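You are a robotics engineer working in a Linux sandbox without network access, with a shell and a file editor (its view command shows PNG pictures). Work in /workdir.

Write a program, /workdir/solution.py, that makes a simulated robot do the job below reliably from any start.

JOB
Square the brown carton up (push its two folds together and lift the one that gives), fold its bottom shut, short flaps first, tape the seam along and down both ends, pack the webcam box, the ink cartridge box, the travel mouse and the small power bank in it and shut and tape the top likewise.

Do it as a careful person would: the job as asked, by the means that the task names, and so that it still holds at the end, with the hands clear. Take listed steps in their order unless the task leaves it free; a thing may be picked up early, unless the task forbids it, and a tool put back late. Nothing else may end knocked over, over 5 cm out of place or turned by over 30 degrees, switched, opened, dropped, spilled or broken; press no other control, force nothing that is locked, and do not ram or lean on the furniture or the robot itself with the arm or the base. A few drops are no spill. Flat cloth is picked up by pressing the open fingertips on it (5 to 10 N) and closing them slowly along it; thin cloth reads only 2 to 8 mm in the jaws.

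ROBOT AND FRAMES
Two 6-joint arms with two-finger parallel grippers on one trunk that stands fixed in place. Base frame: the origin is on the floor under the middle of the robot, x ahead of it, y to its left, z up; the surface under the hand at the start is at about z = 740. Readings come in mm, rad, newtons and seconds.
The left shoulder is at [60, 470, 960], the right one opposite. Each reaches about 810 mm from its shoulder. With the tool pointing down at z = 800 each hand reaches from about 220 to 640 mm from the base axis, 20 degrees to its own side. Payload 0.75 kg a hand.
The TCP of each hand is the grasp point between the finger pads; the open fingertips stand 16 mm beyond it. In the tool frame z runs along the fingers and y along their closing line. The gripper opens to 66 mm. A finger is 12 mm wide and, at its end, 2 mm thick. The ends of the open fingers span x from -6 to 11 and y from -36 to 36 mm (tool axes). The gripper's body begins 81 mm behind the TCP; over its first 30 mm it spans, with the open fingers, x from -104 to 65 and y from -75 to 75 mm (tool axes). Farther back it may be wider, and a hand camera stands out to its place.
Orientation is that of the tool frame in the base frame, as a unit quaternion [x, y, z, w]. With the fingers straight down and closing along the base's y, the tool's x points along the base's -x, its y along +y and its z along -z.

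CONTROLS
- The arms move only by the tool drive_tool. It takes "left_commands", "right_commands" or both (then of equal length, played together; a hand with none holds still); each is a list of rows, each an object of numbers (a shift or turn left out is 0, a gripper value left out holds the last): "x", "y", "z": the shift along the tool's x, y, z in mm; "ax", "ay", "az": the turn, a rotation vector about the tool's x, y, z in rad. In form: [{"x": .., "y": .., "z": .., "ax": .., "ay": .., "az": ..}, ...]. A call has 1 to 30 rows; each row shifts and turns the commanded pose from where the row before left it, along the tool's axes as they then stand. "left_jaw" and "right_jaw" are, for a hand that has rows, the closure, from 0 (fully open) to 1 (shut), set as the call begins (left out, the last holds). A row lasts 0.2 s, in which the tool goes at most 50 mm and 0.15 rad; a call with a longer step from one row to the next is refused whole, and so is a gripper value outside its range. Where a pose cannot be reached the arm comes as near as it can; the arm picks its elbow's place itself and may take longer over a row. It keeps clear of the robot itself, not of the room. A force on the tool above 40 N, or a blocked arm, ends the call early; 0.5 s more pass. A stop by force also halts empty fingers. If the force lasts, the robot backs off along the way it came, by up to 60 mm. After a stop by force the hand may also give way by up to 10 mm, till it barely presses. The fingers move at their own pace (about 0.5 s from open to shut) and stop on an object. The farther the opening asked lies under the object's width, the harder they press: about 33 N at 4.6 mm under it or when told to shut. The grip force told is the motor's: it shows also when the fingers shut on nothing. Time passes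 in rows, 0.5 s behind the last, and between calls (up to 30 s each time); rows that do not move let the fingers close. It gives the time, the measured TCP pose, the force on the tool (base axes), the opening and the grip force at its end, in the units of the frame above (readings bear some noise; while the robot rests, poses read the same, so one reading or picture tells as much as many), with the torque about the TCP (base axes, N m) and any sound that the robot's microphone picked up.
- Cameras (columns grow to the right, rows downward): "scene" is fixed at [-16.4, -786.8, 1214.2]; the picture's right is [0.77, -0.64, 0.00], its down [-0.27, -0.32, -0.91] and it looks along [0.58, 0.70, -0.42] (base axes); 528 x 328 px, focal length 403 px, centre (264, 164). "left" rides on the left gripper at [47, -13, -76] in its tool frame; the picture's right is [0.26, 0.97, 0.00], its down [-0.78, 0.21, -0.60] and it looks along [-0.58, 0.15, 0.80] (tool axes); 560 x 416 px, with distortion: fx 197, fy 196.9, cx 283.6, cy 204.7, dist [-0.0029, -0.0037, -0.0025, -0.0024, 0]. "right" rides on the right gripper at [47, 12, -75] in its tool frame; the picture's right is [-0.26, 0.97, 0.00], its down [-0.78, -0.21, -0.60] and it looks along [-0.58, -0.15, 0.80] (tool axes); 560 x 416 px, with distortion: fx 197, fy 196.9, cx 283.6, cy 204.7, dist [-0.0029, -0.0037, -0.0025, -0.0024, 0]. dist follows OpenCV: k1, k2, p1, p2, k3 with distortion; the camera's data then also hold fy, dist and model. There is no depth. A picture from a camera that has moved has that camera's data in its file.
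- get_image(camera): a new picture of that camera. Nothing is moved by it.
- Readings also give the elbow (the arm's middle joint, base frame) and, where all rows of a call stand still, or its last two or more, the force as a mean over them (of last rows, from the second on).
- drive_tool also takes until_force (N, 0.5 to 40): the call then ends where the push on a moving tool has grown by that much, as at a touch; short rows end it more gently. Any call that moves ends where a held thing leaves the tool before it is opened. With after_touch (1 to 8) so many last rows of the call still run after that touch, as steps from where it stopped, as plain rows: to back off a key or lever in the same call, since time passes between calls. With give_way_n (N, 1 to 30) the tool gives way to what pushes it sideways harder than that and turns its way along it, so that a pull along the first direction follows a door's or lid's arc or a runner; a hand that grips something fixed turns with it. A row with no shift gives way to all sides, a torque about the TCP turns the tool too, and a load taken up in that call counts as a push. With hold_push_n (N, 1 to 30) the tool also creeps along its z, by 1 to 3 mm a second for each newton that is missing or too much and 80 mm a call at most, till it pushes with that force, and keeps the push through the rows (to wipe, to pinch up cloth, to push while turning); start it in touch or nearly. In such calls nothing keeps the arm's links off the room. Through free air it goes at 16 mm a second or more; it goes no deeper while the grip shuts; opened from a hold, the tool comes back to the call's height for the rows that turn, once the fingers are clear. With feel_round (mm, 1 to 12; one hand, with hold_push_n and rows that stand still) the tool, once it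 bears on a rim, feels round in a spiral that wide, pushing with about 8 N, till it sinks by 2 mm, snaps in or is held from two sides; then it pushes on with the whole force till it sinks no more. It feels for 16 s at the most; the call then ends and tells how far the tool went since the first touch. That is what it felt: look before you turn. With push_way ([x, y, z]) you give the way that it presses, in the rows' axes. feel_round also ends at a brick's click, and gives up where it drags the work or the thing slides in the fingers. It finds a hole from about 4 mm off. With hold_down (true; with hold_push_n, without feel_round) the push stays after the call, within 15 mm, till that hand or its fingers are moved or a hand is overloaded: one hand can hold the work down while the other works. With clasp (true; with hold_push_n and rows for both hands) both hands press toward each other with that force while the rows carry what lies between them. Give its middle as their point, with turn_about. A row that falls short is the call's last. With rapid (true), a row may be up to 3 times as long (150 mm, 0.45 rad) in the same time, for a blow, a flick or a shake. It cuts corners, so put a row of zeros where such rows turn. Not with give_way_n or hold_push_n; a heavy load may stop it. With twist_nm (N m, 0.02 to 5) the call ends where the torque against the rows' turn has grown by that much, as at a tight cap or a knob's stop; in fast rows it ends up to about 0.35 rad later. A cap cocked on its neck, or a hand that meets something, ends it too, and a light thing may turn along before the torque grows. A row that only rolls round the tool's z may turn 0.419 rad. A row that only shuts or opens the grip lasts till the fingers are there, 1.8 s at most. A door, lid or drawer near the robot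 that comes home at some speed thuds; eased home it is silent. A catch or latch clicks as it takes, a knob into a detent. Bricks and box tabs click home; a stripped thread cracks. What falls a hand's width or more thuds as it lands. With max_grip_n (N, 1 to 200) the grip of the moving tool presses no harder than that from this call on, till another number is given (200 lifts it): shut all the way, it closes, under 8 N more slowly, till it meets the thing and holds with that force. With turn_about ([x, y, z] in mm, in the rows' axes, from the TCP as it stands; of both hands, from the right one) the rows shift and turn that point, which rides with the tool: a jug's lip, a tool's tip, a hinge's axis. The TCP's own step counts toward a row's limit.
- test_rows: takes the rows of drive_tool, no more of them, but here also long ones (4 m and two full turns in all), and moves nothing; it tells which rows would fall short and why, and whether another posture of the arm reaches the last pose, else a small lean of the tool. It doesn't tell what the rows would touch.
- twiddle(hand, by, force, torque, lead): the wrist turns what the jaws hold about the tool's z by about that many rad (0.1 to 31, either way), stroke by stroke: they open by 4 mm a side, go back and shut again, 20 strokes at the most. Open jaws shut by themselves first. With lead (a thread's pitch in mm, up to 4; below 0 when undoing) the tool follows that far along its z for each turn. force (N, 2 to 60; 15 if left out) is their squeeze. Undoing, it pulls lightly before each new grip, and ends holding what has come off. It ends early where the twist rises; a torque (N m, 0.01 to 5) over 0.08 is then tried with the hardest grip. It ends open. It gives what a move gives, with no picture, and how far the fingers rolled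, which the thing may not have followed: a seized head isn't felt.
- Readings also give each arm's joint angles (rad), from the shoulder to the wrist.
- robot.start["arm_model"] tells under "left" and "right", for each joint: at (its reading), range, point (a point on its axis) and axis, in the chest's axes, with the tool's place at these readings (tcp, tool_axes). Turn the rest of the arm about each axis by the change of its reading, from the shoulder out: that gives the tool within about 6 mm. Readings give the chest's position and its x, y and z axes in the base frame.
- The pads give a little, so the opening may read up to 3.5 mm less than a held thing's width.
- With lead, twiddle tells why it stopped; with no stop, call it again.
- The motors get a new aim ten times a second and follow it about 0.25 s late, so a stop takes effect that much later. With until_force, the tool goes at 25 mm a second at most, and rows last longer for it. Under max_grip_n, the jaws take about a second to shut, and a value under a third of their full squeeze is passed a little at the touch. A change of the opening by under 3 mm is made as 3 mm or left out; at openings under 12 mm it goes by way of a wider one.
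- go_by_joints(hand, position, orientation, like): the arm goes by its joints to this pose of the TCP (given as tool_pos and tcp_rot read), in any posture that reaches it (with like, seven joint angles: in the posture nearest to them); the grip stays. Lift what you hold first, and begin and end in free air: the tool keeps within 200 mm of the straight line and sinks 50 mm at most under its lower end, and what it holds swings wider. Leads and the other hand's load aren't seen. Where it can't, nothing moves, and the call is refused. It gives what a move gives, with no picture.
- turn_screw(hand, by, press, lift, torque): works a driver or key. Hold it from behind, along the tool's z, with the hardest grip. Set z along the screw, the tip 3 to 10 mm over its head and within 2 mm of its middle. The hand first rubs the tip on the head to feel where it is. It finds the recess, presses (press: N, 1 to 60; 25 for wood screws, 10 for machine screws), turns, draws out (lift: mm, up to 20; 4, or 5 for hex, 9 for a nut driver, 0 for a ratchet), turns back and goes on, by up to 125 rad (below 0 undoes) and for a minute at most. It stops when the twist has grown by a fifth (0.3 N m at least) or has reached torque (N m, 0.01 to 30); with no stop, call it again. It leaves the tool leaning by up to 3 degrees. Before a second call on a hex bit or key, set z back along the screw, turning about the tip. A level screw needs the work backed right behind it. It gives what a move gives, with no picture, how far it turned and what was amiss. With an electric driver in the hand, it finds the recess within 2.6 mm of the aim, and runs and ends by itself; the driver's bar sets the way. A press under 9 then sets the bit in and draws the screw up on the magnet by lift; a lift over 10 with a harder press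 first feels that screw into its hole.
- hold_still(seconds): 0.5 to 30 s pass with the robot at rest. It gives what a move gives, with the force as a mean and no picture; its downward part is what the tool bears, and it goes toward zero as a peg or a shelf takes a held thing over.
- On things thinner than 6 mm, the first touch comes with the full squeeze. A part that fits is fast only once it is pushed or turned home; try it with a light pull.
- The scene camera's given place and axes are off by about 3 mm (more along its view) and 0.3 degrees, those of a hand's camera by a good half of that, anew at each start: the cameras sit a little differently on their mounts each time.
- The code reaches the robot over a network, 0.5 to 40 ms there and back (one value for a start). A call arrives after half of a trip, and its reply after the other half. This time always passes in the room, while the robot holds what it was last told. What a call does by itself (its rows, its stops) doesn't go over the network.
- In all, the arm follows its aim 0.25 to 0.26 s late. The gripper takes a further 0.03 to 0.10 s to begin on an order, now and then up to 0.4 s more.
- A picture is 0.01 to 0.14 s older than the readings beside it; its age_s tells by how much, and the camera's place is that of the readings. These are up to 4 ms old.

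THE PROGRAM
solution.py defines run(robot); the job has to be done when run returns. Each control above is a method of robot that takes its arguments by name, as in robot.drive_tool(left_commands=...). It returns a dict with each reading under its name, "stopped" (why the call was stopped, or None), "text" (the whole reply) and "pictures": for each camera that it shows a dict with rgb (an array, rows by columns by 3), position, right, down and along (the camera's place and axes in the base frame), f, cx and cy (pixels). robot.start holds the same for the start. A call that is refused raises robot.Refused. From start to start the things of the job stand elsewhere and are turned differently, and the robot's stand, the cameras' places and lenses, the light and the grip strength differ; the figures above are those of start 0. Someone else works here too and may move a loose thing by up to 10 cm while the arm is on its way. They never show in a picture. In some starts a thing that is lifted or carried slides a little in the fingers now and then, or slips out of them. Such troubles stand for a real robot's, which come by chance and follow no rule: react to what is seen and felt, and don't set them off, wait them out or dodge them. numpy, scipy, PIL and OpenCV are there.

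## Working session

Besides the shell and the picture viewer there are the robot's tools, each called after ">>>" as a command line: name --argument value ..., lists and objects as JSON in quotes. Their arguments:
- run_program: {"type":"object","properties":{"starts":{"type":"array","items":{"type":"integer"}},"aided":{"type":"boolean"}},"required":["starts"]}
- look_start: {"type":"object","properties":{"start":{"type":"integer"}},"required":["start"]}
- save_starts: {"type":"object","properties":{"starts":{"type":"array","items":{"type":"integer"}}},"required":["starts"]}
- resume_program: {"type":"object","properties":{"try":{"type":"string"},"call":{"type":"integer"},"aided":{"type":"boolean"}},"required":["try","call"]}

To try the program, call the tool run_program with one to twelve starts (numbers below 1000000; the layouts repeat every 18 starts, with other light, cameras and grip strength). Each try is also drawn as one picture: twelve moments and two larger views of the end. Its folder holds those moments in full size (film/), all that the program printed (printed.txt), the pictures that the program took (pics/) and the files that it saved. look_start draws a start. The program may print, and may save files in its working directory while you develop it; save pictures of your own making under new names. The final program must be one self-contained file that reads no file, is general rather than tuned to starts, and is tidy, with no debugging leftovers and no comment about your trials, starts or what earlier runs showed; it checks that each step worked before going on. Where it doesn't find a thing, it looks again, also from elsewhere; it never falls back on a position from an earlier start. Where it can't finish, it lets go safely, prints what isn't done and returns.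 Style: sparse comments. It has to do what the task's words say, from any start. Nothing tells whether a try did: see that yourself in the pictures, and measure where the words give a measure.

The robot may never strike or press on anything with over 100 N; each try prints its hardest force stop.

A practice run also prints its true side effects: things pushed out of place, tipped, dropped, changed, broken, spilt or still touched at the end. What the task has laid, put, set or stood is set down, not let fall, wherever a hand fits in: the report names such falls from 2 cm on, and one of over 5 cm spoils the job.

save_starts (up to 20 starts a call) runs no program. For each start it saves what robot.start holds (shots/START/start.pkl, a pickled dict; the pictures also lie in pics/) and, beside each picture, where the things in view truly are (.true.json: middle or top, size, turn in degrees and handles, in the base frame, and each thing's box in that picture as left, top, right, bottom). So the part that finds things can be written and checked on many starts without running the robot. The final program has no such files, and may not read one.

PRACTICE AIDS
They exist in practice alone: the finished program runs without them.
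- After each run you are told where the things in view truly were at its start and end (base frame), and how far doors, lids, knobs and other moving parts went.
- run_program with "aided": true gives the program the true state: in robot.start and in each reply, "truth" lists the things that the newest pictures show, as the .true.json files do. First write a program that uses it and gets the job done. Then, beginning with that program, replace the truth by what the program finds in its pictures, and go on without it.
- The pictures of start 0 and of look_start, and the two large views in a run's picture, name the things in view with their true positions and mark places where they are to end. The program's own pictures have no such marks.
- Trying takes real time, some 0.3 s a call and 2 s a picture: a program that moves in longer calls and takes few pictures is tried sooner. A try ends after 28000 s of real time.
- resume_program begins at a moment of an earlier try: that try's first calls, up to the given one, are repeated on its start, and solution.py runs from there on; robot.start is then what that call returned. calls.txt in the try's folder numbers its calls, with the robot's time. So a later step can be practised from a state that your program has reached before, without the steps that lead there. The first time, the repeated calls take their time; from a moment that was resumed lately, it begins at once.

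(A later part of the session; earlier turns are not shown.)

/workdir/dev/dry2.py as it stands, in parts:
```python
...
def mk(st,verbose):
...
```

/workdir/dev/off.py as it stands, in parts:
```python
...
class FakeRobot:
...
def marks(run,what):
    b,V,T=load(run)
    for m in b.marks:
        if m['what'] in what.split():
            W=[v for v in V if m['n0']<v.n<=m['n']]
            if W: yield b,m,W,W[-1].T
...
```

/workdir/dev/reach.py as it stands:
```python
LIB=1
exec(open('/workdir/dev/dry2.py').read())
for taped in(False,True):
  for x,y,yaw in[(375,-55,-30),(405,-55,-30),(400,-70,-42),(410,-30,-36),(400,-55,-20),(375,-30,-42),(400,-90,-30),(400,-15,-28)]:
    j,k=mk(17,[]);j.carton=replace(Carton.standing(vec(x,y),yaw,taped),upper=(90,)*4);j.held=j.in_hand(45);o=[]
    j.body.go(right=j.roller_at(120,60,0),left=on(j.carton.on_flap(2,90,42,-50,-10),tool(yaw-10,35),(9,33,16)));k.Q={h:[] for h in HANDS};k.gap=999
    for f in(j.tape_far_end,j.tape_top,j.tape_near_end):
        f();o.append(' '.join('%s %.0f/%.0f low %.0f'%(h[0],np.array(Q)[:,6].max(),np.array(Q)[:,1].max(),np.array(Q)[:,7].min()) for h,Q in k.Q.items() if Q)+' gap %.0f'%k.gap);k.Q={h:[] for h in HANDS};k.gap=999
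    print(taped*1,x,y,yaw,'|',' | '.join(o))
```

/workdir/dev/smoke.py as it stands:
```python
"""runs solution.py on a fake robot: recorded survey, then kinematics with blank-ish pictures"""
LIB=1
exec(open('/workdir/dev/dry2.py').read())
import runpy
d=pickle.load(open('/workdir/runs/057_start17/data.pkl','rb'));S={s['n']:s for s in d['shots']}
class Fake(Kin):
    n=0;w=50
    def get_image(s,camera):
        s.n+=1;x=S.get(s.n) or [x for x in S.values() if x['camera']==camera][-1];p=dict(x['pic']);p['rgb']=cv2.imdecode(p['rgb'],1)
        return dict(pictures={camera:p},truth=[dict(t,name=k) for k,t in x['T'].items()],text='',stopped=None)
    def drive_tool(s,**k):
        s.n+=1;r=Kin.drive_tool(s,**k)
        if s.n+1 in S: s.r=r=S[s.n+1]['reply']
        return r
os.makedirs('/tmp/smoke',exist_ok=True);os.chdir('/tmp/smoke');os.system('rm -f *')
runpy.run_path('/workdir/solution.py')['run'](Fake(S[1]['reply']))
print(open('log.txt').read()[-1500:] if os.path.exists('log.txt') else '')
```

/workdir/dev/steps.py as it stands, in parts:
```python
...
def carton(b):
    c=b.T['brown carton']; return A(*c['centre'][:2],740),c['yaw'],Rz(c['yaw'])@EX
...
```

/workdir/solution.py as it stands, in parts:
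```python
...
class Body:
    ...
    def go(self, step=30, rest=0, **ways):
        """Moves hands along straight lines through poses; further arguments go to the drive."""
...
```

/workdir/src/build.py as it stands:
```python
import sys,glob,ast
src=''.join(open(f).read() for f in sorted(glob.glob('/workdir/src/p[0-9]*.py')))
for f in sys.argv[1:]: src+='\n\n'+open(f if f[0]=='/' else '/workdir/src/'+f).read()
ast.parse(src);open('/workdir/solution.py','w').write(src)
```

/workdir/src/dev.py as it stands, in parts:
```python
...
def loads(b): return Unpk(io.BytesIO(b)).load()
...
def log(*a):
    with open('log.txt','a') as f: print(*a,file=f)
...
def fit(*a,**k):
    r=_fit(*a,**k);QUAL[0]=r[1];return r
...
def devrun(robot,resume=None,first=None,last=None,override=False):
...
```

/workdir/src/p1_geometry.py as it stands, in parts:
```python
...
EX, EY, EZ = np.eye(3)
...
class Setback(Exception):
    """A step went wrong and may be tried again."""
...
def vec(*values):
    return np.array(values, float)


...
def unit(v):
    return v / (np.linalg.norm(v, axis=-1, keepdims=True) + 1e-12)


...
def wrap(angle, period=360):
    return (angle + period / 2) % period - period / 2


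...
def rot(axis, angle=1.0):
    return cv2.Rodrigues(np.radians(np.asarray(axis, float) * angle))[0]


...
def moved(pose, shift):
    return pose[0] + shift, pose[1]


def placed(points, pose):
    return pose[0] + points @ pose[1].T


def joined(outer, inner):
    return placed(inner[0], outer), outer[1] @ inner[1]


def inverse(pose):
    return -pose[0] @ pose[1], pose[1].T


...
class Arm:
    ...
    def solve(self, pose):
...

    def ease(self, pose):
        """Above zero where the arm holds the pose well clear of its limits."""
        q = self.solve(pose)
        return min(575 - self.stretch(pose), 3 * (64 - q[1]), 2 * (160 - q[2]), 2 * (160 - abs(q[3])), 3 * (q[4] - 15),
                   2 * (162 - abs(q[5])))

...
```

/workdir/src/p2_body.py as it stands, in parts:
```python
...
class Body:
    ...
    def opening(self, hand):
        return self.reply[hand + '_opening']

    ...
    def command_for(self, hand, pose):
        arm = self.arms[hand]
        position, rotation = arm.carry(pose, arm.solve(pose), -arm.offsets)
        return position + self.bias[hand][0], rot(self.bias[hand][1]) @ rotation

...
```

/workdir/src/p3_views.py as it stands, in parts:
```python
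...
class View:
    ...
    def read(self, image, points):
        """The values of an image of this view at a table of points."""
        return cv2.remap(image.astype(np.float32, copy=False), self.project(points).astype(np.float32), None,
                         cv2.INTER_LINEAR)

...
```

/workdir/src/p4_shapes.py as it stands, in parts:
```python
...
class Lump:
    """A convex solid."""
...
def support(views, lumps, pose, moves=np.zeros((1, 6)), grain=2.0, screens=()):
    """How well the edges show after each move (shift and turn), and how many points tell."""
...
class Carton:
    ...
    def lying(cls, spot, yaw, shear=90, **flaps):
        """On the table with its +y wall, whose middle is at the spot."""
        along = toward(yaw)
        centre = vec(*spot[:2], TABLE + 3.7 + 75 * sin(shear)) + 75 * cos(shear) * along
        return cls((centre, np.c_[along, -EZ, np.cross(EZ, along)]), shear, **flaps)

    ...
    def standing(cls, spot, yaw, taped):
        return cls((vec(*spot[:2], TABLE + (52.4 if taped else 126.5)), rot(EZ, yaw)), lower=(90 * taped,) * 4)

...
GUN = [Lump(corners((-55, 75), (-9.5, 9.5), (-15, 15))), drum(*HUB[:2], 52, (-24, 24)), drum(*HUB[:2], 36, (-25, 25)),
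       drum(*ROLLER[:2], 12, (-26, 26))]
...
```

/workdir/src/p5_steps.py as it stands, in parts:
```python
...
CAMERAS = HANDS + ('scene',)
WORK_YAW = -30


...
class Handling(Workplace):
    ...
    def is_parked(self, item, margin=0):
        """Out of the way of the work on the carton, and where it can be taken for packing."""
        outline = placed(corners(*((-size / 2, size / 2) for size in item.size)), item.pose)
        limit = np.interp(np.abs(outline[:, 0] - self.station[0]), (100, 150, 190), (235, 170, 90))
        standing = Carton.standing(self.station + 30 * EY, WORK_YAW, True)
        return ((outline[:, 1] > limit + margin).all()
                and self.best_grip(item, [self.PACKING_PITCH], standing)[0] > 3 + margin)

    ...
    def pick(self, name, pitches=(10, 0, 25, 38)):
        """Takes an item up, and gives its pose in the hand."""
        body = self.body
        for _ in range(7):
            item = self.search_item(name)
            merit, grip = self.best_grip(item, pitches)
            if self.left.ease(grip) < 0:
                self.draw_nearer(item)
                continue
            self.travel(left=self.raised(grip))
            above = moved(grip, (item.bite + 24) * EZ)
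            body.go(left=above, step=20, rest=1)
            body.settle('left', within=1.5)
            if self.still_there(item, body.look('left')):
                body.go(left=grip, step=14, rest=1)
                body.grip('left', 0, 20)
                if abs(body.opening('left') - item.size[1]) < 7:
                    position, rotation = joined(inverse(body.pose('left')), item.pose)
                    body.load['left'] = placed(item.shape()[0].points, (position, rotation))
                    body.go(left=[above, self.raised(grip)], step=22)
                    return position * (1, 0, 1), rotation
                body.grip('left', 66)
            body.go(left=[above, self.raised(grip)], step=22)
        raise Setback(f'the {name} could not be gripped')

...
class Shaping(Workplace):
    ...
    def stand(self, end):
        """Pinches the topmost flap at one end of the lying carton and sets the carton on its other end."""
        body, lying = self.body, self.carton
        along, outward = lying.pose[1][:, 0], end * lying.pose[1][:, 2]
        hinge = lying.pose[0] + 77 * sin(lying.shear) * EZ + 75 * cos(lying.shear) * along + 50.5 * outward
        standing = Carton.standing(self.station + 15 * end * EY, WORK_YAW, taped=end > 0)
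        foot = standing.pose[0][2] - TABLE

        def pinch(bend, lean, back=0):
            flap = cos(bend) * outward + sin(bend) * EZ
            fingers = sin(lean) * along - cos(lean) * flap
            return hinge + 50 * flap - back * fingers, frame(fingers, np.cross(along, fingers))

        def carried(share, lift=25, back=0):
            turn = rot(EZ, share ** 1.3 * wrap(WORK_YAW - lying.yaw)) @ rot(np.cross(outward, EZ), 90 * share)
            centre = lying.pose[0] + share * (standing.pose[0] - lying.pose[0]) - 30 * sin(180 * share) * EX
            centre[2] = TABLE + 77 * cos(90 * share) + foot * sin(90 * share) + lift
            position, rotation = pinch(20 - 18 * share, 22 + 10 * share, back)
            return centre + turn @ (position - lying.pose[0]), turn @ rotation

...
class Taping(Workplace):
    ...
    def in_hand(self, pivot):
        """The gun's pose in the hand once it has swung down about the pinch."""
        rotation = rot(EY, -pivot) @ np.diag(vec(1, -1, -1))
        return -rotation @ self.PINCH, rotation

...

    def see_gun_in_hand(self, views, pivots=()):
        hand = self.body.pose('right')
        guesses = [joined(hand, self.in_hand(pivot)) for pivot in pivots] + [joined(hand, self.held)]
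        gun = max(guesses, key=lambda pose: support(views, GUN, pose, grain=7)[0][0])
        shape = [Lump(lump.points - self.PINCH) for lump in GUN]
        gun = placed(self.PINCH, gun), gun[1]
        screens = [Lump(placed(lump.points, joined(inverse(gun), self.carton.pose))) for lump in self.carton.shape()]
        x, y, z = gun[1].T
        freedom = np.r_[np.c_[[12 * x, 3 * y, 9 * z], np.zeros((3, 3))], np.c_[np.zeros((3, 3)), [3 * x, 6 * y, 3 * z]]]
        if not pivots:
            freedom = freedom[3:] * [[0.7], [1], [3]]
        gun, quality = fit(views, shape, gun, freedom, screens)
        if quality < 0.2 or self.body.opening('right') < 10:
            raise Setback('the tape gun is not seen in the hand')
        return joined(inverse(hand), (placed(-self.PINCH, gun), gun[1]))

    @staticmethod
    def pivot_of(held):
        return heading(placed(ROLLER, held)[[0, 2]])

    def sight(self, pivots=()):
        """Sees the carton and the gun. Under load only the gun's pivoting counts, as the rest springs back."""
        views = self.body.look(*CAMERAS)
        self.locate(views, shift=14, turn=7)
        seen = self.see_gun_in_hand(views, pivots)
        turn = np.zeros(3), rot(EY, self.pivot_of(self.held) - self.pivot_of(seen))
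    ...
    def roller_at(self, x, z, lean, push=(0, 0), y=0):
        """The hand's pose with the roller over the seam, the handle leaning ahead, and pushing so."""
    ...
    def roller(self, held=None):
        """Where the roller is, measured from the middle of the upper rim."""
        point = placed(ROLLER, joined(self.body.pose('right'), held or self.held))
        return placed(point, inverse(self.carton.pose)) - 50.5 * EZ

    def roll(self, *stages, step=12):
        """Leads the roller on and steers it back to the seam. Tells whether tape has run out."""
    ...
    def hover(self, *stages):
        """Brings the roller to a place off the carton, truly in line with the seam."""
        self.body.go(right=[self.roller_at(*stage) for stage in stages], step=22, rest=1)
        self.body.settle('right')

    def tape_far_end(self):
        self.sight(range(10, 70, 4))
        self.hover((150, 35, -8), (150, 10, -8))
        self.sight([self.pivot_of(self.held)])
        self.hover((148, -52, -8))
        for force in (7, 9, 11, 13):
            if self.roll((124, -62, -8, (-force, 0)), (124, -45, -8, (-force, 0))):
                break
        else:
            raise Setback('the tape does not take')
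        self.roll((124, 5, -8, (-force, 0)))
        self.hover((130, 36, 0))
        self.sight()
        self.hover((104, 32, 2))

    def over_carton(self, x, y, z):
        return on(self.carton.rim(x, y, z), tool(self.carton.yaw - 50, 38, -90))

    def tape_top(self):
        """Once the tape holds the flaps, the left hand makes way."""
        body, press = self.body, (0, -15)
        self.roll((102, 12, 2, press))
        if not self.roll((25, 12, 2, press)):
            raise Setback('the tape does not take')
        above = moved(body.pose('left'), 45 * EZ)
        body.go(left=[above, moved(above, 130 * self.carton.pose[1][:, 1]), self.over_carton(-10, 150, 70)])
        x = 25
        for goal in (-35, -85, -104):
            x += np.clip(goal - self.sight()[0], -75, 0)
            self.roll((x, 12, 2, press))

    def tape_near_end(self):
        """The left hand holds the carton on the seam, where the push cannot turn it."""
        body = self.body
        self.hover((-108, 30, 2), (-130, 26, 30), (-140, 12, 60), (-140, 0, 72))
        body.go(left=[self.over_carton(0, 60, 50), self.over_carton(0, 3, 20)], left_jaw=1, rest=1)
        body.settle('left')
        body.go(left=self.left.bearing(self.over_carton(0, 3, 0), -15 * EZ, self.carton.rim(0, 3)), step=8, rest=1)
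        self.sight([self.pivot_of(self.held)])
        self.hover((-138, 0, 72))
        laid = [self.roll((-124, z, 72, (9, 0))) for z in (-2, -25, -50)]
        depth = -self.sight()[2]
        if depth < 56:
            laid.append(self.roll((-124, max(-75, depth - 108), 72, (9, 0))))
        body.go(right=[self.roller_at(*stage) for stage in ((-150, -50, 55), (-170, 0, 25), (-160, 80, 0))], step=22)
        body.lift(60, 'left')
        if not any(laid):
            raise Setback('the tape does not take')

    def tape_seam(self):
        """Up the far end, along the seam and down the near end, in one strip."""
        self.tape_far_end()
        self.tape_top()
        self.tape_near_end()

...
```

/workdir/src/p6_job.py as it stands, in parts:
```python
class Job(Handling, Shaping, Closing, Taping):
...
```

```bash
cd /workdir; python - <<'E'
p='/workdir/src/p5_steps.py';s=open(p).read()
a=s.index('    def tape_far_end(self');b=s.index('    def over_carton(self')
s=s[:a]+'''    def lean_for(self, x, z, leans):
        """The first of the leans that the arm can reach there."""
        return max(leans, key=lambda lean: min(-10, self.right.ease(self.roller_at(x, z, lean))))

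    def tape_far_end(self):
        self.sight(range(10, 70, 4))
        lean = self.lean_for(148, 20, (-8, -4, 0, 4))
        self.hover((146, 32, lean), (148, 10, lean))
        self.sight([self.pivot_of(self.held)])
        self.hover((146, -52, lean))
        for force in (7, 9, 11, 13):
            if self.roll((124, -62, lean, (-force, 0)), (124, -45, lean, (-force, 0))):
                break
        else:
            raise Setback('the tape does not take')
        self.roll((124, 5, lean, (-force, 0)))
        self.hover((128, 36, 2))
        self.sight()
        self.hover((104, 32, 2))

'''+s[b:]
a=s.index('    def tape_near_end(self');b=s.index('    def tape_seam(self')
t=s[a:b].replace(', 72',', lean').replace("        body = self.body\n","        body, lean = self.body, self.lean_for(-140, -50, (76, 72, 68, 64, 60))\n")
s=s[:a]+t+s[b:]
s=s.replace("WORK_YAW = -30\n","WORK_YAW = {False: -24, True: -32}\n")
s=s.replace("Carton.standing(self.station + 30 * EY, WORK_YAW, True)","Carton.standing(self.station + 30 * EY, WORK_YAW[True], True)")
s=s.replace("Carton.standing(self.station + 15 * end * EY, WORK_YAW, taped=end > 0)","Carton.standing(self.station + 15 * end * EY, WORK_YAW[end > 0], taped=end > 0)").replace("wrap(WORK_YAW - lying.yaw)","wrap(standing.yaw - lying.yaw)")
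open(p,'w').write(s)
p='/workdir/src/p2_body.py';s=open(p).read()
s=s.replace("        return position + self.bias[hand][0], rot(self.bias[hand][1]) @ rotation","        return arm.within_reach((position + self.bias[hand][0], rot(self.bias[hand][1]) @ rotation))")
open(p,'w').write(s)
p='/workdir/src/p1_geometry.py';s=open(p).read()
s=s.replace('''    def ease(self, pose):''','''    def within_reach(self, pose):
        """The pose, drawn in a little if the arm would be overstretched."""
        for _ in range(20):
            q = self.solve(pose)
            if q[1] < self.HIGH[1] - 1 and q[2] > self.LOW[2] + 2:
                break
            pose = moved(pose, 2 * unit(self.shoulder - pose[0] + self.HAND * pose[1][:, 2]))
        return pose

    def ease(self, pose):''')
open(p,'w').write(s)
E
export OMP_NUM_THREADS=1 OPENBLAS_NUM_THREADS=1; python dev/reach.py | cut -c1-150| head -8; python dev/dry2.py seal2 17 | cut -c1-200; grep -n "^==" runs/061_start0/log.txt runs/060*/log.txt
```

```text
0 375 -55 -30 | r 567/25 low 284 gap 93 | l 489/23 low 189 r 520/12 low 336 gap 28 | l 519/33 low 128 r 549/47 low 131 gap 64
0 405 -55 -30 | r 581/30 low 289 gap 76 | l 509/26 low 189 r 543/18 low 335 gap 28 | l 537/37 low 126 r 542/45 low 131 gap 64
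0 400 -70 -42 | r 536/16 low 284 gap 93 | l 563/37 low 189 r 503/7 low 336 gap 29 | l 562/43 low 126 r 595/53 low 192 gap 69
0 410 -30 -36 | r 579/29 low 285 gap 89 | l 525/27 low 189 r 542/18 low 334 gap 28 | l 530/36 low 128 r 596/56 low 177 gap 66
0 400 -55 -20 | r 591/32 low 290 gap 49 | l 514/29 low 189 r 566/25 low 335 gap 28 | l 524/34 low 126 r 524/32 low 131 gap 61
0 375 -30 -42 | r 532/15 low 285 gap 93 | l 523/27 low 189 r 505/12 low 335 gap 30 | l 520/33 low 129 r 632/67 low 196 gap 70
0 400 -90 -30 | r 577/29 low 284 gap 93 | l 529/32 low 189 r 524/13 low 337 gap 28 | l 560/42 low 124 r 515/39 low 131 gap 64
0 400 -15 -28 | r 592/33 low 293 gap 58 | l 478/19 low 189 r 562/24 low 333 gap 28 | l 503/30 low 129 r 567/51 low 131 gap 63
start 17
clear             t  73 gap 999 l q2<55 q3<132 q4 -45..51 q5>16 q6 -126..73 str 534 low -2 jump 9 | r q2<-25 q3<146 q4 29..37 q5>33 q6 -96..-41 str 301 low 271 jump 9
     [('ink', [492.0, 264.0], 120), ('web', [540.0, 364.0], -65), ('tra', [364.0, 348.0], -90), ('sma', [588.0, 156.0], -40)]
 drag             t  89 gap  12 l q2<58 q3<107 q4 -0..2 q5>32 q6 -3..0 str 552 low -5 jump 4 | r q2<37 q3<146 q4 -0..37 q5>5 q6 -96..0 str 440 low -4 jump 9
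 pop              t  97 gap 999 l q2<37 q3<108 q4 5..59 q5>25 q6 -8..10 str 406 low -26 jump 3 | r q2<33 q3<132 q4 6..50 q5>45 q6 -134..-15 str 377 low -5 jump 9
square            t 132 gap  16 l q2<41 q3<123 q4 2..105 q5>25 q6 -59..55 str 571 low -33 jump 11 | r q2<28 q3<114 q4 2..47 q5>48 q6 -123..-4 str 440 low 38 jump 9
stand             t 147 gap  35 l q2<35 q3<106 q4 -91..-7 q5>50 q6 2..45 str 565 low 121 jump 9
 fold_short_flaps t 166 gap  22 l q2<34 q3<94 q4 -16..9 q5>47 q6 -55..35 str 524 low 125 jump 8 | r q2<42 q3<112 q4 2..29 q5>59 q6 -41..-4 str 561 low 125 jump 6
 fold_long_flaps  t 180 gap   5 l q2<32 q3<94 q4 -7..33 q5>45 q6 -42..38 str 523 low 139 jump 5 | r q2<19 q3<118 q4 2..22 q5>23 q6 -28..71 str 530 low 139 jump 6
 fold_long_flaps  t 189 gap   5 r q2<17 q3<113 q4 18..25 q5>26 q6 50..63 str 443 low 139 jump 5
close             t 201 gap  32 l q2<30 q3<94 q4 -31..32 q5>39 q6 32..54 str 526 low 154 jump 7 | r q2<14 q3<106 q4 2..22 q5>30 q6 -4..62 str 441 low 164 jump 5
 take_gun         t 230 gap 999 r q2<28 q3<116 q4 -0..26 q5>36 q6 -35..156 str 580 low 1 jump 7
 tape_far_end     t 241 gap  81 r q2<32 q3<76 q4 25..36 q5>49 q6 -49..-36 str 587 low 288 jump 6
 tape_top         t 253 gap  28 l q2<24 q3<106 q4 -29..31 q5>34 q6 31..51 str 486 low 177 jump 7 | r q2<18 q3<90 q4 3..28 q5>40 q6 -44..-7 str 545 low 336 jump 3
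 tape_near_end    t 273 gap  62 l q2<31 q3<92 q4 18..30 q5>35 q6 40..60 str 506 low 128 jump 3 | r q2<40 q3<89 q4 -89..3 q5>43 q6 -7..47 str 530 low 132 jump 9
seal              t 302 gap  13 l q2<23 q3<94 q4 2..16 q5>46 q6 -3..55 str 502 low 207 jump 6 | r q2<28 q3<116 q4 0..14 q5>36 q6 -19..159 str 556 low 1 jump 6
tip               t 325 gap 105 l q2<39 q3<99 q4 1..59 q5>40 q6 -100..-2 str 547 low 137 jump 8 | r q2<45 q3<127 q4 3..104 q5>44 q6 -163..-6 str 405 low 2 jump 9
stand2            t 343 gap 151 l q2<42 q3<117 q4 -27..152 q5>9 q6 -77..57 str 547 low 121 jump 11
 stow             t 372 gap 153 l q2<51 q3<113 q4 -23..34 q5>29 q6 -92..44 str 572 low 26 jump 8
 stow             t 402 gap 999 l q2<56 q3<113 q4 0..34 q5>40 q6 -92..-2 str 572 low 26 jump 8
 stow             t 432 gap 999 l q2<53 q3<132 q4 1..50 q5>33 q6 -125..-3 str 572 low 4 jump 8
 stow             t 461 gap 999 l q2<54 q3<113 q4 1..27 q5>37 q6 -92..-2 str 572 low 3 jump 8
pack              t 461 gap 999 
 fold_short_flaps t 481 gap  22 l q2<35 q3<113 q4 -7..19 q5>30 q6 -71..-4 str 552 low 51 jump 8 | r q2<45 q3<123 q4 2..30 q5>44 q6 -37..-4 str 549 low 78 jump 5
 fold_long_flaps  t 493 gap   8 l q2<35 q3<93 q4 0..46 q5>41 q6 -56..15 str 489 low 65 jump 5
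 fold_long_flaps  t 506 gap   6 r q2<43 q3<120 q4 8..18 q5>12 q6 -16..78 str 567 low 65 jump 10
close2            t 517 gap  41 l q2<32 q3<108 q4 -38..43 q5>20 q6 8..55 str 482 low 80 jump 10 | r q2<23 q3<117 q4 2..12 q5>15 q6 -4..80 str 419 low 90 jump 6
 take_gun         t 547 gap 999 r q2<28 q3<116 q4 0..22 q5>36 q6 -31..156 str 528 low 1 jump 7
 tape_far_end     t 557 gap  94 r q2<28 q3<87 q4 19..42 q5>34 q6 -51..-30 str 540 low 209 jump 5
 tape_top         t 569 gap  30 l q2<25 q3<115 q4 -33..42 q5>16 q6 2..50 str 448 low 103 jump 10 | r q2<16 q3<93 q4 -14..24 q5>28 q6 -37..16 str 500 low 261 jump 3
 tape_near_end    t 589 gap  65 l q2<35 q3<95 q4 33..42 q5>30 q6 15..34 str 469 low 57 jump 3 | r q2<62 q3<89 q4 -81..-12 q5>33 q6 13..44 str 590 low 89 jump 9
seal2             t 618 gap  10 l q2<24 q3<113 q4 2..31 q5>38 q6 -4..31 str 463 low 139 jump 5 | r q2<28 q3<117 q4 -10..5 q5>36 q6 -8..159 str 518 low 1 jump 6
runs/061_start0/log.txt:1:== survey call 0 clock 0.0 real 0
runs/061_start0/log.txt:2:== clear call 29 clock 29.8 real 105
runs/061_start0/log.txt:13:== square call 91 clock 161.4 real 265
runs/061_start0/log.txt:22:== stand call 133 clock 226.9 real 385
runs/061_start0/log.txt:23:== close call 141 clock 245.9 real 410
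runs/061_start0/log.txt:36:== seal call 186 clock 313.9 real 525
runs/060_start17/log.txt:1:== seal call 333 clock 419.2 real 0
```

```bash
cd /workdir; cat > src/mk.py <<'E'
"""python src/mk.py [RUN:STEP ...] [first=STEP] [last=STEP] [ov] [x=extra.py]"""
import sys,glob,subprocess
a=[x.split(':') for x in sys.argv[1:] if ':' in x];k=dict(x.split('=') for x in sys.argv[1:] if '=' in x);ck={}
for run,step in a:
    d=glob.glob('/workdir/runs/%s'%run)[0];l=[l.split() for l in open(d+'/log.txt') if l.startswith('== '+step+' ')][-1]
    ck[float(l[5])]=open(d+'/ck_%s.txt'%step).read();print(run,step,'call',l[3])
open('/workdir/src/e.py','w').write('def run(robot):\n    ck=%r\n    devrun(robot,ck and ck[min(ck,key=lambda t:abs(t-robot.start["clock"]))],%r,%r,%r)\n'%(ck,k.get('first'),k.get('last'),'ov' in sys.argv))
subprocess.run([sys.executable,'/workdir/src/build.py','dev.py']+([k['x']] if 'x' in k else [])+['e.py'],check=True)
E
export OMP_NUM_THREADS=1 OPENBLAS_NUM_THREADS=1; python src/mk.py 059_start17:seal 061_start0:seal ov last=pack; python dev/smoke.py 2>&1 | tail -2
```

```text
059_start17 seal call 333
061_start0 seal call 186
end call 85 clock 30.1 real 55
```

>>> resume_program --try "059_start17" --call 333 --aided true

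```text
start 17: the program ran to its end; ended at 500 s after 77 calls; force stops 0; side effects: spares carton left is still touched; spares gun is still touched; picture: runs/062_start17/film.png
truly, at the start (base frame, mm): brown carton middle [430.0, -156.0, 742.0], turned -78.0 degrees; webcam box middle [330.0, 61.0, 765.0], turned -174.0 degrees; brown carton inside top [386.0, -165.0, 818.0], turned -78.0 degrees; ink cartridge box middle [507.0, 255.0, 764.0], turned 125.0 degrees; travel mouse middle [452.0, 78.0, 756.0], turned -115.0 degrees; small power bank middle [588.0, 127.0, 751.0], turned 7.0 degrees; brown carton left wall middle [422.0, -122.0, 748.0], turned to 2.0 degrees (shut 90.0, open 0.0); brown carton left bottom flap middle [339.0, -139.0, 748.0], turned to 0.0 degrees (shut 90.0, open 0.0); brown carton back bottom flap middle [374.0, -321.0, 751.0], turned to 0.0 degrees (shut 90.0, open 0.0); brown carton front bottom flap middle [343.0, -175.0, 742.0], turned to 0.0 degrees (shut 90.0, open 0.0); brown carton back wall middle [461.0, -303.0, 751.0], turned to 178.0 degrees (shut 90.0, open 0.0); brown carton left top flap middle [505.0, -104.0, 748.0], turned to 0.0 degrees (shut 90.0, open 0.0); brown carton right bottom flap middle [385.0, -355.0, 744.0], turned to -0.0 degrees (shut 90.0, open 0.0); brown carton right wall middle [468.0, -337.0, 744.0], turned to 2.0 degrees (shut 90.0, open 0.0); brown carton front top flap middle [517.0, -138.0, 742.0], turned to 0.0 degrees (shut 90.0, open 0.0); brown carton back top flap middle [548.0, -284.0, 751.0], turned to 0.0 degrees (shut 90.0, open 0.0)
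truly, at the end (base frame, mm): brown carton middle [264.0, 16.0, 909.0], turned 4.0 degrees; webcam box middle [492.0, 398.0, 765.0], turned 91.0 degrees; ink cartridge box middle [507.0, 255.0, 764.0], turned 125.0 degrees; travel mouse middle [396.0, 348.0, 756.0], turned 4.0 degrees; blue tape gun middle [321.0, 61.0, 1090.0], turned -7.0 degrees; brown carton right wall middle [368.0, 99.0, 945.0], turned to 87.4 degrees (shut 90.0, open 0.0); brown carton right top flap middle [403.0, 89.0, 869.0], turned to -0.0 degrees (shut 90.0, open 0.0); brown carton right bottom flap middle [314.0, 104.0, 972.0], turned to 89.7 degrees (shut 90.0, open 0.0); brown carton front bottom flap middle [243.0, 60.0, 950.0], turned to 89.6 degrees (shut 90.0, open 0.0); brown carton back bottom flap middle [248.0, 136.0, 942.0], turned to 89.8 degrees (shut 90.0, open 0.0); brown carton back wall middle [268.0, 168.0, 891.0], turned to 92.6 degrees (shut 90.0, open 0.0); brown carton front top flap middle [300.0, 5.0, 829.0], turned to 1.1 degrees (shut 90.0, open 0.0); brown carton back top flap middle [305.0, 157.0, 810.0], turned to 0.0 degrees (shut 90.0, open 0.0); brown carton left wall middle [164.0, 85.0, 855.0], turned to 87.4 degrees (shut 90.0, open 0.0); brown carton left top flap middle [199.0, 74.0, 778.0], turned to -0.0 degrees (shut 90.0, open 0.0); leaflet middle [768.0, -104.0, 873.0], turned -94.0 degrees
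truly, parts that move: brown carton left wall turns from 90 (shut) to 0 (open) degrees: 2 at the start, 2 to 91.5 on the way, 87.4 at the end; brown carton left bottom flap turns from 90 (shut) to 0 (open) degrees: 0 at the start, 0 to 90 on the way, 89.7 at the end; brown carton back bottom flap turns from 90 (shut) to 0 (open) degrees: 0 at the start, 0 to 90.3 on the way, 89.8 at the end; brown carton front bottom flap turns from 90 (shut) to 0 (open) degrees: 0 at the start, 0 to 89.7 on the way, 89.6 at the end; brown carton back wall turns from 90 (shut) to 0 (open) degrees: 178 at the start, 88.5 to 178 on the way, 92.6 at the end; brown carton left top flap turns from 90 (shut) to 0 (open) degrees: 0 at the start, 0 to 0 on the way, -0 at the end; brown carton right bottom flap turns from 90 (shut) to 0 (open) degrees: -0 at the start, -0 to 90 on the way, 89.7 at the end; brown carton right wall turns from 90 (shut) to 0 (open) degrees: 2 at the start, 2 to 91.6 on the way, 87.4 at the end
```

```bash
cd /workdir; cat > dev/l.sh <<'E'
#!/bin/bash
# l.sh RUN [from-step]
for f in /workdir/runs/$1*/log.txt; do echo "#### $f"; awk -v s="$2" 's==""||f||$0~"^== "s" "{f=1;print}' $f | grep -v '^  File\|^    [~^]\|^    [a-z]\|^ *[~^]*$' | sed 's/ cpu [0-9.]*//; s/ tilt 0//; s/ lo \[0, 0, 0, 0\]//; s/  */ /g; s/, /,/g' | awk '/^ err/{printf " %s",$0;next}{printf "\n%s",$0}' | cut -c1-210; echo; done
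E
chmod +x dev/l.sh; dev/l.sh 062
```

```text
#### /workdir/runs/062_start17/log.txt

== seal call 333 clock 419.2 real 0
 354 455s locate q 0.79 [400.4 -53.8 866.5] yaw -35.7 sh 90 up [90,90,90,88]  err [-0.7 0.7] 0.5
 354 455s gun q 0.64 seen [114.7 -25.8 52.8] model [116.1 -2. 54.6] piv 42/36 lean -2 side -2 op 19
 360 460s locate q 0.79 [400.5 -53.9 866.5] yaw -35.3 sh 90 up [90,90,90,88]  err [-0.6 0.7] 0.9
 360 460s gun q 0.60 seen [150.8 -4.8 -2.1] model [147.2 -0.8 2.9] piv 36/35 lean -7 side -1 op 19
 364 467s roll [124,-45,-8,[-7,0]] True [109.3 -1.5 -37.4] op 20 F [ 6. -4. -11.]
 367 467s gun q 0.61 seen [126.2 -10.5 -40.6] model [109.3 -1.5 -37.4] piv 35/33 lean 0 side -0 op 20
 368 469s roll [124,5,-8,[-7,0]] True [70.5 7.7 20. ] op 19 F [ -3. -1. -10.]
 371 469s gun q 0.58 seen [80.7 -0.2 17.6] model [70.5 7.7 20. ] piv 35/33 lean -4 side 0 op 19
 377 473s locate q 0.78 [401.7 -51.4 866.5] yaw -35.0 sh 90 up [90,90,90,88]  err [0.3 2.7] 1.1
 377 473s gun q 0.58 seen [139.2 -11.5 39.2] model [129.7 -3.8 39.8] piv 35/33 lean 5 side 0 op 19
 381 478s roll [102,12,2,[0,-15]] False [119.2 -11.8 -14.4] op 19 F [14. 6. 0.]
 384 478s gun q 0.59 seen [128.1 -13.8 -15.2] model [119.2 -11.8 -14.4] piv 33/32 lean 5 side 1 op 19
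 385 481s roll [25,12,2,[0,-15]] True [ 80.4 -11. -13.7] op 26 F [17. 2. -2.]
 388 481s gun q 0.45 seen [123.4 -24.7 -11.1] model [ 80.4 -11. -13.7] piv 33/30 lean 18 side -2 op 26
 392 486s locate q 0.31 [362.9 2.3 866.5] yaw -24.2 sh 90 up [90,90,90,88]
 BAD err [ 56.6 -25.6 -0.1] 0.0 true [306.3 28. 866.6] yaw -24.2 sh 88 up [90,90,90,90] lo [0,0,0,1]
 392 486s gun q 0.43 seen [123.1 -45.2 -9.4] model [151.1 -45.9 -15.1] piv 33/31 lean -5 side 2 op 19
 393 492s roll [-50.0,12,2,[0,-15]] False [26.8 -3.5 -2.9] op 32 F [ 7. -11. -4.]
 396 492s gun q 0.30 seen [ 21.9 -31.7 -0.5] model [26.8 -3.5 -2.9] piv 31/23 lean 8 side -6 op 32
 399 492s locate q 0.30 [305.5 43.3 866.6] yaw -17.5 sh 88 up [90,90,90,88]
 BAD err [ 16.6 -10. -21.6] -2.1 true [288.9 53.3 888.2] yaw -15.3 tilt 14 sh 88 up [90,90,90,90] lo [0,0,0,1]
 399 492s gun q 0.27 seen [ 43.5 -44.8 -1.1] model [ 31.6 -21. -2.9] piv 31/25 lean 13 side -4 op 32
 400 495s roll [-125.0,12,2,[0,-15]] False [-25.8 2.7 7.5] op 42 F [15. 0. 7.]
 403 495s gun q 0.21 seen [-49.5 11.3 8.6] model [-25.8 2.7 7.5] piv 25/27 lean 4 side 7 op 42
 406 495s locate q 0.27 [313.7 86. 866.6] yaw -10.0 sh 88 up [90,90,90,88]
 BAD err [ 44.2 5.7 -29.1] -7.5 true [269.5 80.3 895.7] yaw -2.4 tilt 22 sh 88 up [90,90,90,90] lo [0,0,0,1]
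 406 495s gun q 0.20 seen [-49.7 -25.4 8.8] model [-25.9 -37.5 7.5] piv 25/27 lean 5 side 5 op 42
 !! 407 500.2 None ['heard: snap']
FAILED seal ost recent call last):
<run_path>.Setback: the tape has torn
 true [266.1 91.8 899.9] yaw 4.1 tilt 25 sh 93 up [90,90,90,90] lo [0,0,0,1]
end call 410 clock 500.2 real 168
```

```bash
cd /workdir; python - <<'E'
p='/workdir/src/p5_steps.py';s=open(p).read()
s=s.replace('''        self.roll((124, 5, lean, (-force, 0)))
        self.hover((128, 36, 2))
        self.sight()
        self.hover((104, 32, 2))
''','''        self.roll((124, -14, lean, (-force, 0)), (124, -6, lean, (-force / 2, 0)))
        self.hover((124, 32, -1), (102, 32, -1))
''')
s=s.replace('''        self.roll((102, 12, 2, press))
        if not self.roll((25, 12, 2, press)):
            raise Setback('the tape does not take')
''','''        for x in (96, 84):
            self.sight([self.pivot_of(self.held)])
            self.hover((x, 28, -1))
            self.roll((x - 6, 12, -1, press))
            if self.roller()[2] > 0:
                break
            self.hover((128, 0, -1), (124, 32, -1), (102, 32, -1))
        if self.roller()[2] < 0 or not self.roll((25, 12, 0, press)):
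            raise Setback('the tape does not take')
''').replace("self.roll((x, 12, 2, press))","self.roll((x, 12, 0, press))\n            if self.roller()[2] < 0:\n                break").replace("(-108, 30, 2)","(-112, 30, 0)")
s=s.replace("self.roller_at(148, 20, lean)","XX").replace("(124, -62, lean, (-force, 0)), (124, -45, lean","(124, -66, lean, (-force, 0)), (124, -50, lean").replace("(146, -52, lean)","(146, -56, lean)")
open(p,'w').write(s)
E
export OMP_NUM_THREADS=1 OPENBLAS_NUM_THREADS=1; python src/mk.py 059_start17:seal 061_start0:seal ov last=pack; python -c "import ast;ast.parse(open('solution.py').read())"
```

```text
059_start17 seal call 333
061_start0 seal call 186
```

>>> resume_program --try "059_start17" --call 333 --aided true

```text
start 17: the program ran to its end; ended at 471 s after 46 calls; force stops 0; side effects: spares carton back bottom is still touched; spares carton front bottom is still touched; spares gun is still touched; picture: runs/063_start17/film.png
truly, at the start (base frame, mm): brown carton middle [430.0, -156.0, 742.0], turned -78.0 degrees; webcam box middle [330.0, 61.0, 765.0], turned -174.0 degrees; brown carton inside top [386.0, -165.0, 818.0], turned -78.0 degrees; ink cartridge box middle [507.0, 255.0, 764.0], turned 125.0 degrees; travel mouse middle [452.0, 78.0, 756.0], turned -115.0 degrees; small power bank middle [588.0, 127.0, 751.0], turned 7.0 degrees; brown carton left wall middle [422.0, -122.0, 748.0], turned to 2.0 degrees (shut 90.0, open 0.0); brown carton left bottom flap middle [339.0, -139.0, 748.0], turned to 0.0 degrees (shut 90.0, open 0.0); brown carton back bottom flap middle [374.0, -321.0, 751.0], turned to 0.0 degrees (shut 90.0, open 0.0); brown carton front bottom flap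 middle [343.0, -175.0, 742.0], turned to 0.0 degrees (shut 90.0, open 0.0); brown carton back wall middle [461.0, -303.0, 751.0], turned to 178.0 degrees (shut 90.0, open 0.0); brown carton left top flap middle [505.0, -104.0, 748.0], turned to 0.0 degrees (shut 90.0, open 0.0); brown carton right bottom flap middle [385.0, -355.0, 744.0], turned to -0.0 degrees (shut 90.0, open 0.0); brown carton right wall middle [468.0, -337.0, 744.0], turned to 2.0 degrees (shut 90.0, open 0.0); brown carton front top flap middle [517.0, -138.0, 742.0], turned to 0.0 degrees (shut 90.0, open 0.0); brown carton back top flap middle [548.0, -284.0, 751.0], turned to 0.0 degrees (shut 90.0, open 0.0)
truly, at the end (base frame, mm): brown carton middle [356.0, -117.0, 866.0], turned -36.0 degrees; webcam box middle [492.0, 398.0, 765.0], turned 91.0 degrees; brown carton inside top [401.0, -55.0, 911.0], turned -36.0 degrees; ink cartridge box middle [507.0, 255.0, 764.0], turned 125.0 degrees; travel mouse middle [396.0, 348.0, 756.0], turned 4.0 degrees; small power bank middle [300.0, 357.0, 751.0], turned -93.0 degrees; brown carton left bottom flap middle [342.0, -11.0, 913.0], turned to 89.8 degrees (shut 90.0, open 0.0); brown carton back bottom flap middle [423.0, -23.0, 917.0], turned to 90.1 degrees (shut 90.0, open 0.0); brown carton front bottom flap middle [379.0, -86.0, 917.0], turned to 89.5 degrees (shut 90.0, open 0.0); blue tape gun middle [518.0, -148.0, 1007.0], turned -53.0 degrees; brown carton left wall middle [311.0, 12.0, 866.0], turned to 90.3 degrees (shut 90.0, open 0.0); brown carton back wall middle [446.0, 8.0, 866.0], turned to 89.7 degrees (shut 90.0, open 0.0); brown carton right bottom flap middle [460.0, -98.0, 913.0], turned to 89.8 degrees (shut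 90.0, open 0.0); brown carton left top flap middle [311.0, 12.0, 781.0], turned to 0.0 degrees (shut 90.0, open 0.0); brown carton right wall middle [491.0, -120.0, 866.0], turned to 90.3 degrees (shut 90.0, open 0.0); brown carton front top flap middle [359.0, -113.0, 778.0], turned to 6.7 degrees (shut 90.0, open 0.0)
truly, parts that move: brown carton left wall turns from 90 (shut) to 0 (open) degrees: 2 at the start, 2 to 90.3 on the way, 90.3 at the end; brown carton left bottom flap turns from 90 (shut) to 0 (open) degrees: 0 at the start, 0 to 90 on the way, 89.8 at the end; brown carton back bottom flap turns from 90 (shut) to 0 (open) degrees: 0 at the start, 0 to 90.3 on the way, 90.1 at the end; brown carton front bottom flap turns from 90 (shut) to 0 (open) degrees: 0 at the start, 0 to 89.6 on the way, 89.5 at the end; brown carton back wall turns from 90 (shut) to 0 (open) degrees: 178 at the start, 89.7 to 178 on the way, 89.7 at the end; brown carton left top flap turns from 90 (shut) to 0 (open) degrees: 0 at the start, 0 to 0 on the way, 0 at the end; brown carton right bottom flap turns from 90 (shut) to 0 (open) degrees: -0 at the start, -0 to 90 on the way, 89.8 at the end; brown carton right wall turns from 90 (shut) to 0 (open) degrees: 2 at the start, 2 to 90.3 on the way, 90.3 at the end
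```

```bash
cd /workdir; dev/l.sh 063
```

```text
#### /workdir/runs/063_start17/log.txt

== seal call 333 clock 419.2 real 0
 352 453s locate q 0.79 [401. -52.3 866.5] yaw -35.5 sh 90 up [90,90,90,88]  err [0. 2.3] 0.7
 352 453s gun q 0.35 seen [124.2 -39.6 63.2] model [116.5 -2.2 54.4] piv 42/31 lean 0 side -10 op 19
 357 457s locate q 0.79 [399.6 -55.4 866.5] yaw -36.3 sh 90 up [90,90,90,88]  err [-1.6 -0.8] -0.1
 357 457s gun q 0.64 seen [145.1 15. -2.4] model [146.7 4.9 10.1] piv 31/34 lean -7 side 6 op 19
 361 464s roll [124,-50,-8,[-7,0]] False [108.9 0.6 -60.2] op 21 F [ 6. -4. -11.]
 364 464s gun q 0.69 seen [125.8 -5.1 -63.6] model [108.9 0.6 -60.2] piv 34/33 lean -0 side -1 op 21
 365 466s roll [124,-50,-8,[-9,0]] False [ 95.5 2. -58.2] op 24 F [ 7. -4. -12.]
 368 466s gun q 0.71 seen [126.1 -3.7 -63.5] model [ 95.5 2. -58.2] piv 34/34 lean 4 side -1 op 24
 369 468s roll [124,-50,-8,[-11,0]] False [ 84.4 1.9 -53.9] op 26 F [ 8. -4. -11.]
 372 468s gun q 0.63 seen [124.4 -17.4 -58.1] model [ 84.4 1.9 -53.9] piv 34/30 lean 7 side -4 op 26
 373 470s roll [124,-50,-8,[-13,0]] False [ 76.2 1.1 -52.9] op 28 F [ 10. -6. -12.]
 376 470s gun q 0.43 seen [ 94. -18.4 -54.6] model [ 76.2 1.1 -52.9] piv 34/29 lean 2 side -5 op 28
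FAILED seal Traceback (most recent call last):
<run_path>.Setback: the tape does not take
 true [401. -54.5 866.1] yaw -36.3 sh 90 up [90,90,90,90] lo [0,0,0,7]
end call 379 clock 470.1 real 100
```

```bash
cd /workdir; cat > dev/g1.py <<'E'
exec(open('/workdir/dev/off.py').read())
for run in sys.argv[1:]:
  for b,m,W,T in marks(run,'gun'):
    if not len(m['pivots']): continue
    b.reply=[s for s in loads(open(b.dir+'/data.pkl','rb').read())['shots'] if s['n']==W[-1].n][0]['reply']
    j=Job(FakeRobot(b.reply));j.body=b;j.left,j.right=b.arms.values();j.carton=m['carton'];j.held=m['held'];t=time.time()
    h=j.see_gun_in_hand(W,m['pivots']);g=joined(b.pose('right'),h)
    sc=[Lump(placed(l.points,joined(inverse(g),j.carton.pose))) for l in j.carton.shape()]
    print(run,m['n'],'q %.2f'%support(W,GUN,g,screens=sc)[0][0],[('%.2f/%d'%(q[0],c)) for q,c in(support([v],GUN,g,screens=sc) for v in W)],j.roller(h),'piv %.1f'%j.pivot_of(h),'pinch',placed(j.PINCH,h),'%.1fs'%(time.time()-t))
E
export OMP_NUM_THREADS=1 OPENBLAS_NUM_THREADS=1; python dev/g1.py 060_start17 061_start0 062_start17 063_start17
python - <<'E'
p='/workdir/src/p5_steps.py';s=open(p).read()
a=s.index('    def see_gun_in_hand(self');b=s.index('    @staticmethod\n    def pivot_of')
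s=s[:a]+'''    def see_gun_in_hand(self, views, pivots=()):
        """The gun's pose in the hand; without pivots to try, it has only turned a little about the pinch."""
        hand = self.body.pose('right')
        guesses = [joined(hand, self.in_hand(pivot)) for pivot in pivots]
        guesses.sort(key=lambda pose: -support(views, GUN, pose, grain=7)[0][0])
        shape, found = [Lump(lump.points - self.PINCH) for lump in GUN], []
        for gun in guesses[:3] + [joined(hand, self.held)]:
            gun = placed(self.PINCH, gun), gun[1]
            screens = [Lump(placed(lump.points, joined(inverse(gun), self.carton.pose))) for lump in self.carton.shape()]
            freedom = np.kron(np.eye(2), gun[1].T) * vec(10, 2, 7, 2, 5, 4)[:, None]
            for share in (1, 0.5):
                gun, quality = fit(views, shape, gun, share * (freedom if pivots else freedom[3:] * [[1], [1], [2.5]]),
                                   screens)
            found.append((quality, gun))
        quality, gun = max(found, key=lambda result: result[0])
        if quality < 0.25 or self.body.opening('right') < 10:
            raise Setback('the tape gun is not seen in the hand')
        return joined(inverse(hand), (placed(-self.PINCH, gun), gun[1]))

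'''+s[b:]
open(p,'w').write(s)
E
echo; python dev/g1.py 060_start17 061_start0 062_start17 063_start17
```

```text
060_start17 352 q 0.64 ['0.47/219', '0.72/341', '0.64/136'] [117.1 -30.9  52.7] piv 34.5 pinch [12.1  1.  -4.9] 0.7s
061_start0 208 q 0.64 ['0.49/189', '0.72/355', '0.56/129'] [124.3 -21.   51.4] piv 38.7 pinch [ 7.7  0.7 -0.9] 0.5s
062_start17 354 q 0.63 ['0.43/219', '0.74/390', '0.55/132'] [114.7 -25.8  52.8] piv 35.6 pinch [10.8  0.1 -5.8] 0.6s
062_start17 360 q 0.61 ['0.45/104', '0.62/336', '0.62/149'] [150.8  -4.8  -2.1] piv 34.7 pinch [10.8  0.1  0.6] 0.4s
063_start17 352 q 0.39 ['0.34/206', '0.47/413', '0.19/129'] [124.2 -39.6  63.2] piv 30.9 pinch [-1.6 -3.  -3.7] 0.5s
063_start17 357 q 0.65 ['0.50/104', '0.76/388', '0.42/161'] [145.1  15.   -2.4] piv 33.9 pinch [11.8 -1.6 -1.3] 0.4s

060_start17 352 q 0.66 ['0.43/215', '0.77/353', '0.63/140'] [117.4 -30.9  52.8] piv 34.5 pinch [11.  -0.9 -3.1] 2.1s
061_start0 208 q 0.61 ['0.47/183', '0.70/363', '0.52/135'] [124.9 -20.7  52.2] piv 38.8 pinch [ 7.4  1.1 -2.1] 1.8s
062_start17 354 q 0.65 ['0.44/221', '0.78/423', '0.54/133'] [116.6 -31.7  51.8] piv 33.9 pinch [10.1 -2.3 -1.6] 2.0s
062_start17 360 q 0.70 ['0.49/106', '0.79/421', '0.54/144'] [146.5  -5.5   2.8] piv 34.2 pinch [10.2 -2.7 -3.2] 0.9s
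063_start17 352 q 0.66 ['0.45/211', '0.78/384', '0.55/134'] [114.5 -30.6  53. ] piv 34.3 pinch [10.8 -0.6 -5.1] 1.8s
063_start17 357 q 0.68 ['0.39/110', '0.76/437', '0.59/158'] [140.4  18.8   1.5] piv 34.9 pinch [10.5 -2.9 -2.7] 0.9s
```

```bash
cd /workdir; python - <<'E'
p='/workdir/src/p5_steps.py';s=open(p).read()
a=s.index('        self.hover((146, -56, lean))');b=s.index('    def over_carton(self')
s=s[:a]+'''        for force in (8, 10, 12):
            self.hover((146, -54, lean))
            push = -force, 0
            laid = self.roll((124, -58, lean, push), (124, -22, lean, push))
            laid |= self.roll((124, np.clip(-30 - self.roller()[2], -22, 10), lean, push))
            self.body.go(right=self.roller_at(135, -5, lean), step=22)
            if laid:
                self.hover((126, 32, -1), (102, 32, -1))
                return
        raise Setback('the tape does not take')

'''+s[b:]
open(p,'w').write(s)
E
export OMP_NUM_THREADS=1 OPENBLAS_NUM_THREADS=1; python src/mk.py 059_start17:seal 061_start0:seal ov last=pack; python -c "import ast;ast.parse(open('solution.py').read())"
```

```text
059_start17 seal call 333
061_start0 seal call 186
```

>>> resume_program --try "059_start17" --call 333 --aided true

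```text
start 17: the program ran to its end; ended at 514 s after 90 calls; force stops 0; side effects: spares carton back bottom is still touched; spares carton front bottom is still touched; spares gun is still touched; picture: runs/064_start17/film.png
truly, at the start (base frame, mm): brown carton middle [430.0, -156.0, 742.0], turned -78.0 degrees; webcam box middle [330.0, 61.0, 765.0], turned -174.0 degrees; brown carton inside top [386.0, -165.0, 818.0], turned -78.0 degrees; ink cartridge box middle [507.0, 255.0, 764.0], turned 125.0 degrees; travel mouse middle [452.0, 78.0, 756.0], turned -115.0 degrees; small power bank middle [588.0, 127.0, 751.0], turned 7.0 degrees; brown carton left wall middle [422.0, -122.0, 748.0], turned to 2.0 degrees (shut 90.0, open 0.0); brown carton left bottom flap middle [339.0, -139.0, 748.0], turned to 0.0 degrees (shut 90.0, open 0.0); brown carton back bottom flap middle [374.0, -321.0, 751.0], turned to 0.0 degrees (shut 90.0, open 0.0); brown carton front bottom flap middle [343.0, -175.0, 742.0], turned to 0.0 degrees (shut 90.0, open 0.0); brown carton back wall middle [461.0, -303.0, 751.0], turned to 178.0 degrees (shut 90.0, open 0.0); brown carton left top flap middle [505.0, -104.0, 748.0], turned to 0.0 degrees (shut 90.0, open 0.0); brown carton right bottom flap middle [385.0, -355.0, 744.0], turned to -0.0 degrees (shut 90.0, open 0.0); brown carton right wall middle [468.0, -337.0, 744.0], turned to 2.0 degrees (shut 90.0, open 0.0); brown carton front top flap middle [517.0, -138.0, 742.0], turned to 0.0 degrees (shut 90.0, open 0.0); brown carton back top flap middle [548.0, -284.0, 751.0], turned to 0.0 degrees (shut 90.0, open 0.0)
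truly, at the end (base frame, mm): brown carton middle [358.0, -118.0, 866.0], turned -36.0 degrees; webcam box middle [492.0, 398.0, 765.0], turned 91.0 degrees; brown carton inside top [403.0, -56.0, 911.0], turned -36.0 degrees; ink cartridge box middle [507.0, 255.0, 764.0], turned 125.0 degrees; travel mouse middle [396.0, 348.0, 756.0], turned 4.0 degrees; small power bank middle [300.0, 357.0, 751.0], turned -93.0 degrees; brown carton back bottom flap middle [425.0, -24.0, 917.0], turned to 90.2 degrees (shut 90.0, open 0.0); brown carton front bottom flap middle [380.0, -87.0, 917.0], turned to 90.3 degrees (shut 90.0, open 0.0); brown carton left bottom flap middle [343.0, -12.0, 913.0], turned to 90.0 degrees (shut 90.0, open 0.0); brown carton right bottom flap middle [462.0, -99.0, 913.0], turned to 90.0 degrees (shut 90.0, open 0.0); blue tape gun middle [240.0, 64.0, 1013.0], turned -38.0 degrees; brown carton back wall middle [448.0, 7.0, 866.0], turned to 89.8 degrees (shut 90.0, open 0.0); brown carton right wall middle [493.0, -121.0, 866.0], turned to 90.2 degrees (shut 90.0, open 0.0); brown carton front top flap middle [360.0, -116.0, 778.0], turned to 4.5 degrees (shut 90.0, open 0.0); brown carton left top flap middle [312.0, 10.0, 781.0], turned to 0.0 degrees (shut 90.0, open 0.0); brown carton right top flap middle [493.0, -121.0, 781.0], turned to -0.0 degrees (shut 90.0, open 0.0)
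truly, parts that move: brown carton left wall turns from 90 (shut) to 0 (open) degrees: 2 at the start, 2 to 90.3 on the way, 90.3 at the end; brown carton left bottom flap turns from 90 (shut) to 0 (open) degrees: 0 at the start, 0 to 90 on the way, 90 at the end; brown carton back bottom flap turns from 90 (shut) to 0 (open) degrees: 0 at the start, 0 to 90.3 on the way, 90.2 at the end; brown carton front bottom flap turns from 90 (shut) to 0 (open) degrees: 0 at the start, 0 to 90.3 on the way, 90.3 at the end; brown carton back wall turns from 90 (shut) to 0 (open) degrees: 178 at the start, 89.7 to 178 on the way, 89.8 at the end; brown carton left top flap turns from 90 (shut) to 0 (open) degrees: 0 at the start, 0 to 0 on the way, 0 at the end; brown carton right bottom flap turns from 90 (shut) to 0 (open) degrees: -0 at the start, -0 to 90 on the way, 90 at the end; brown carton right wall turns from 90 (shut) to 0 (open) degrees: 2 at the start, 2 to 90.3 on the way, 90.2 at the end
```

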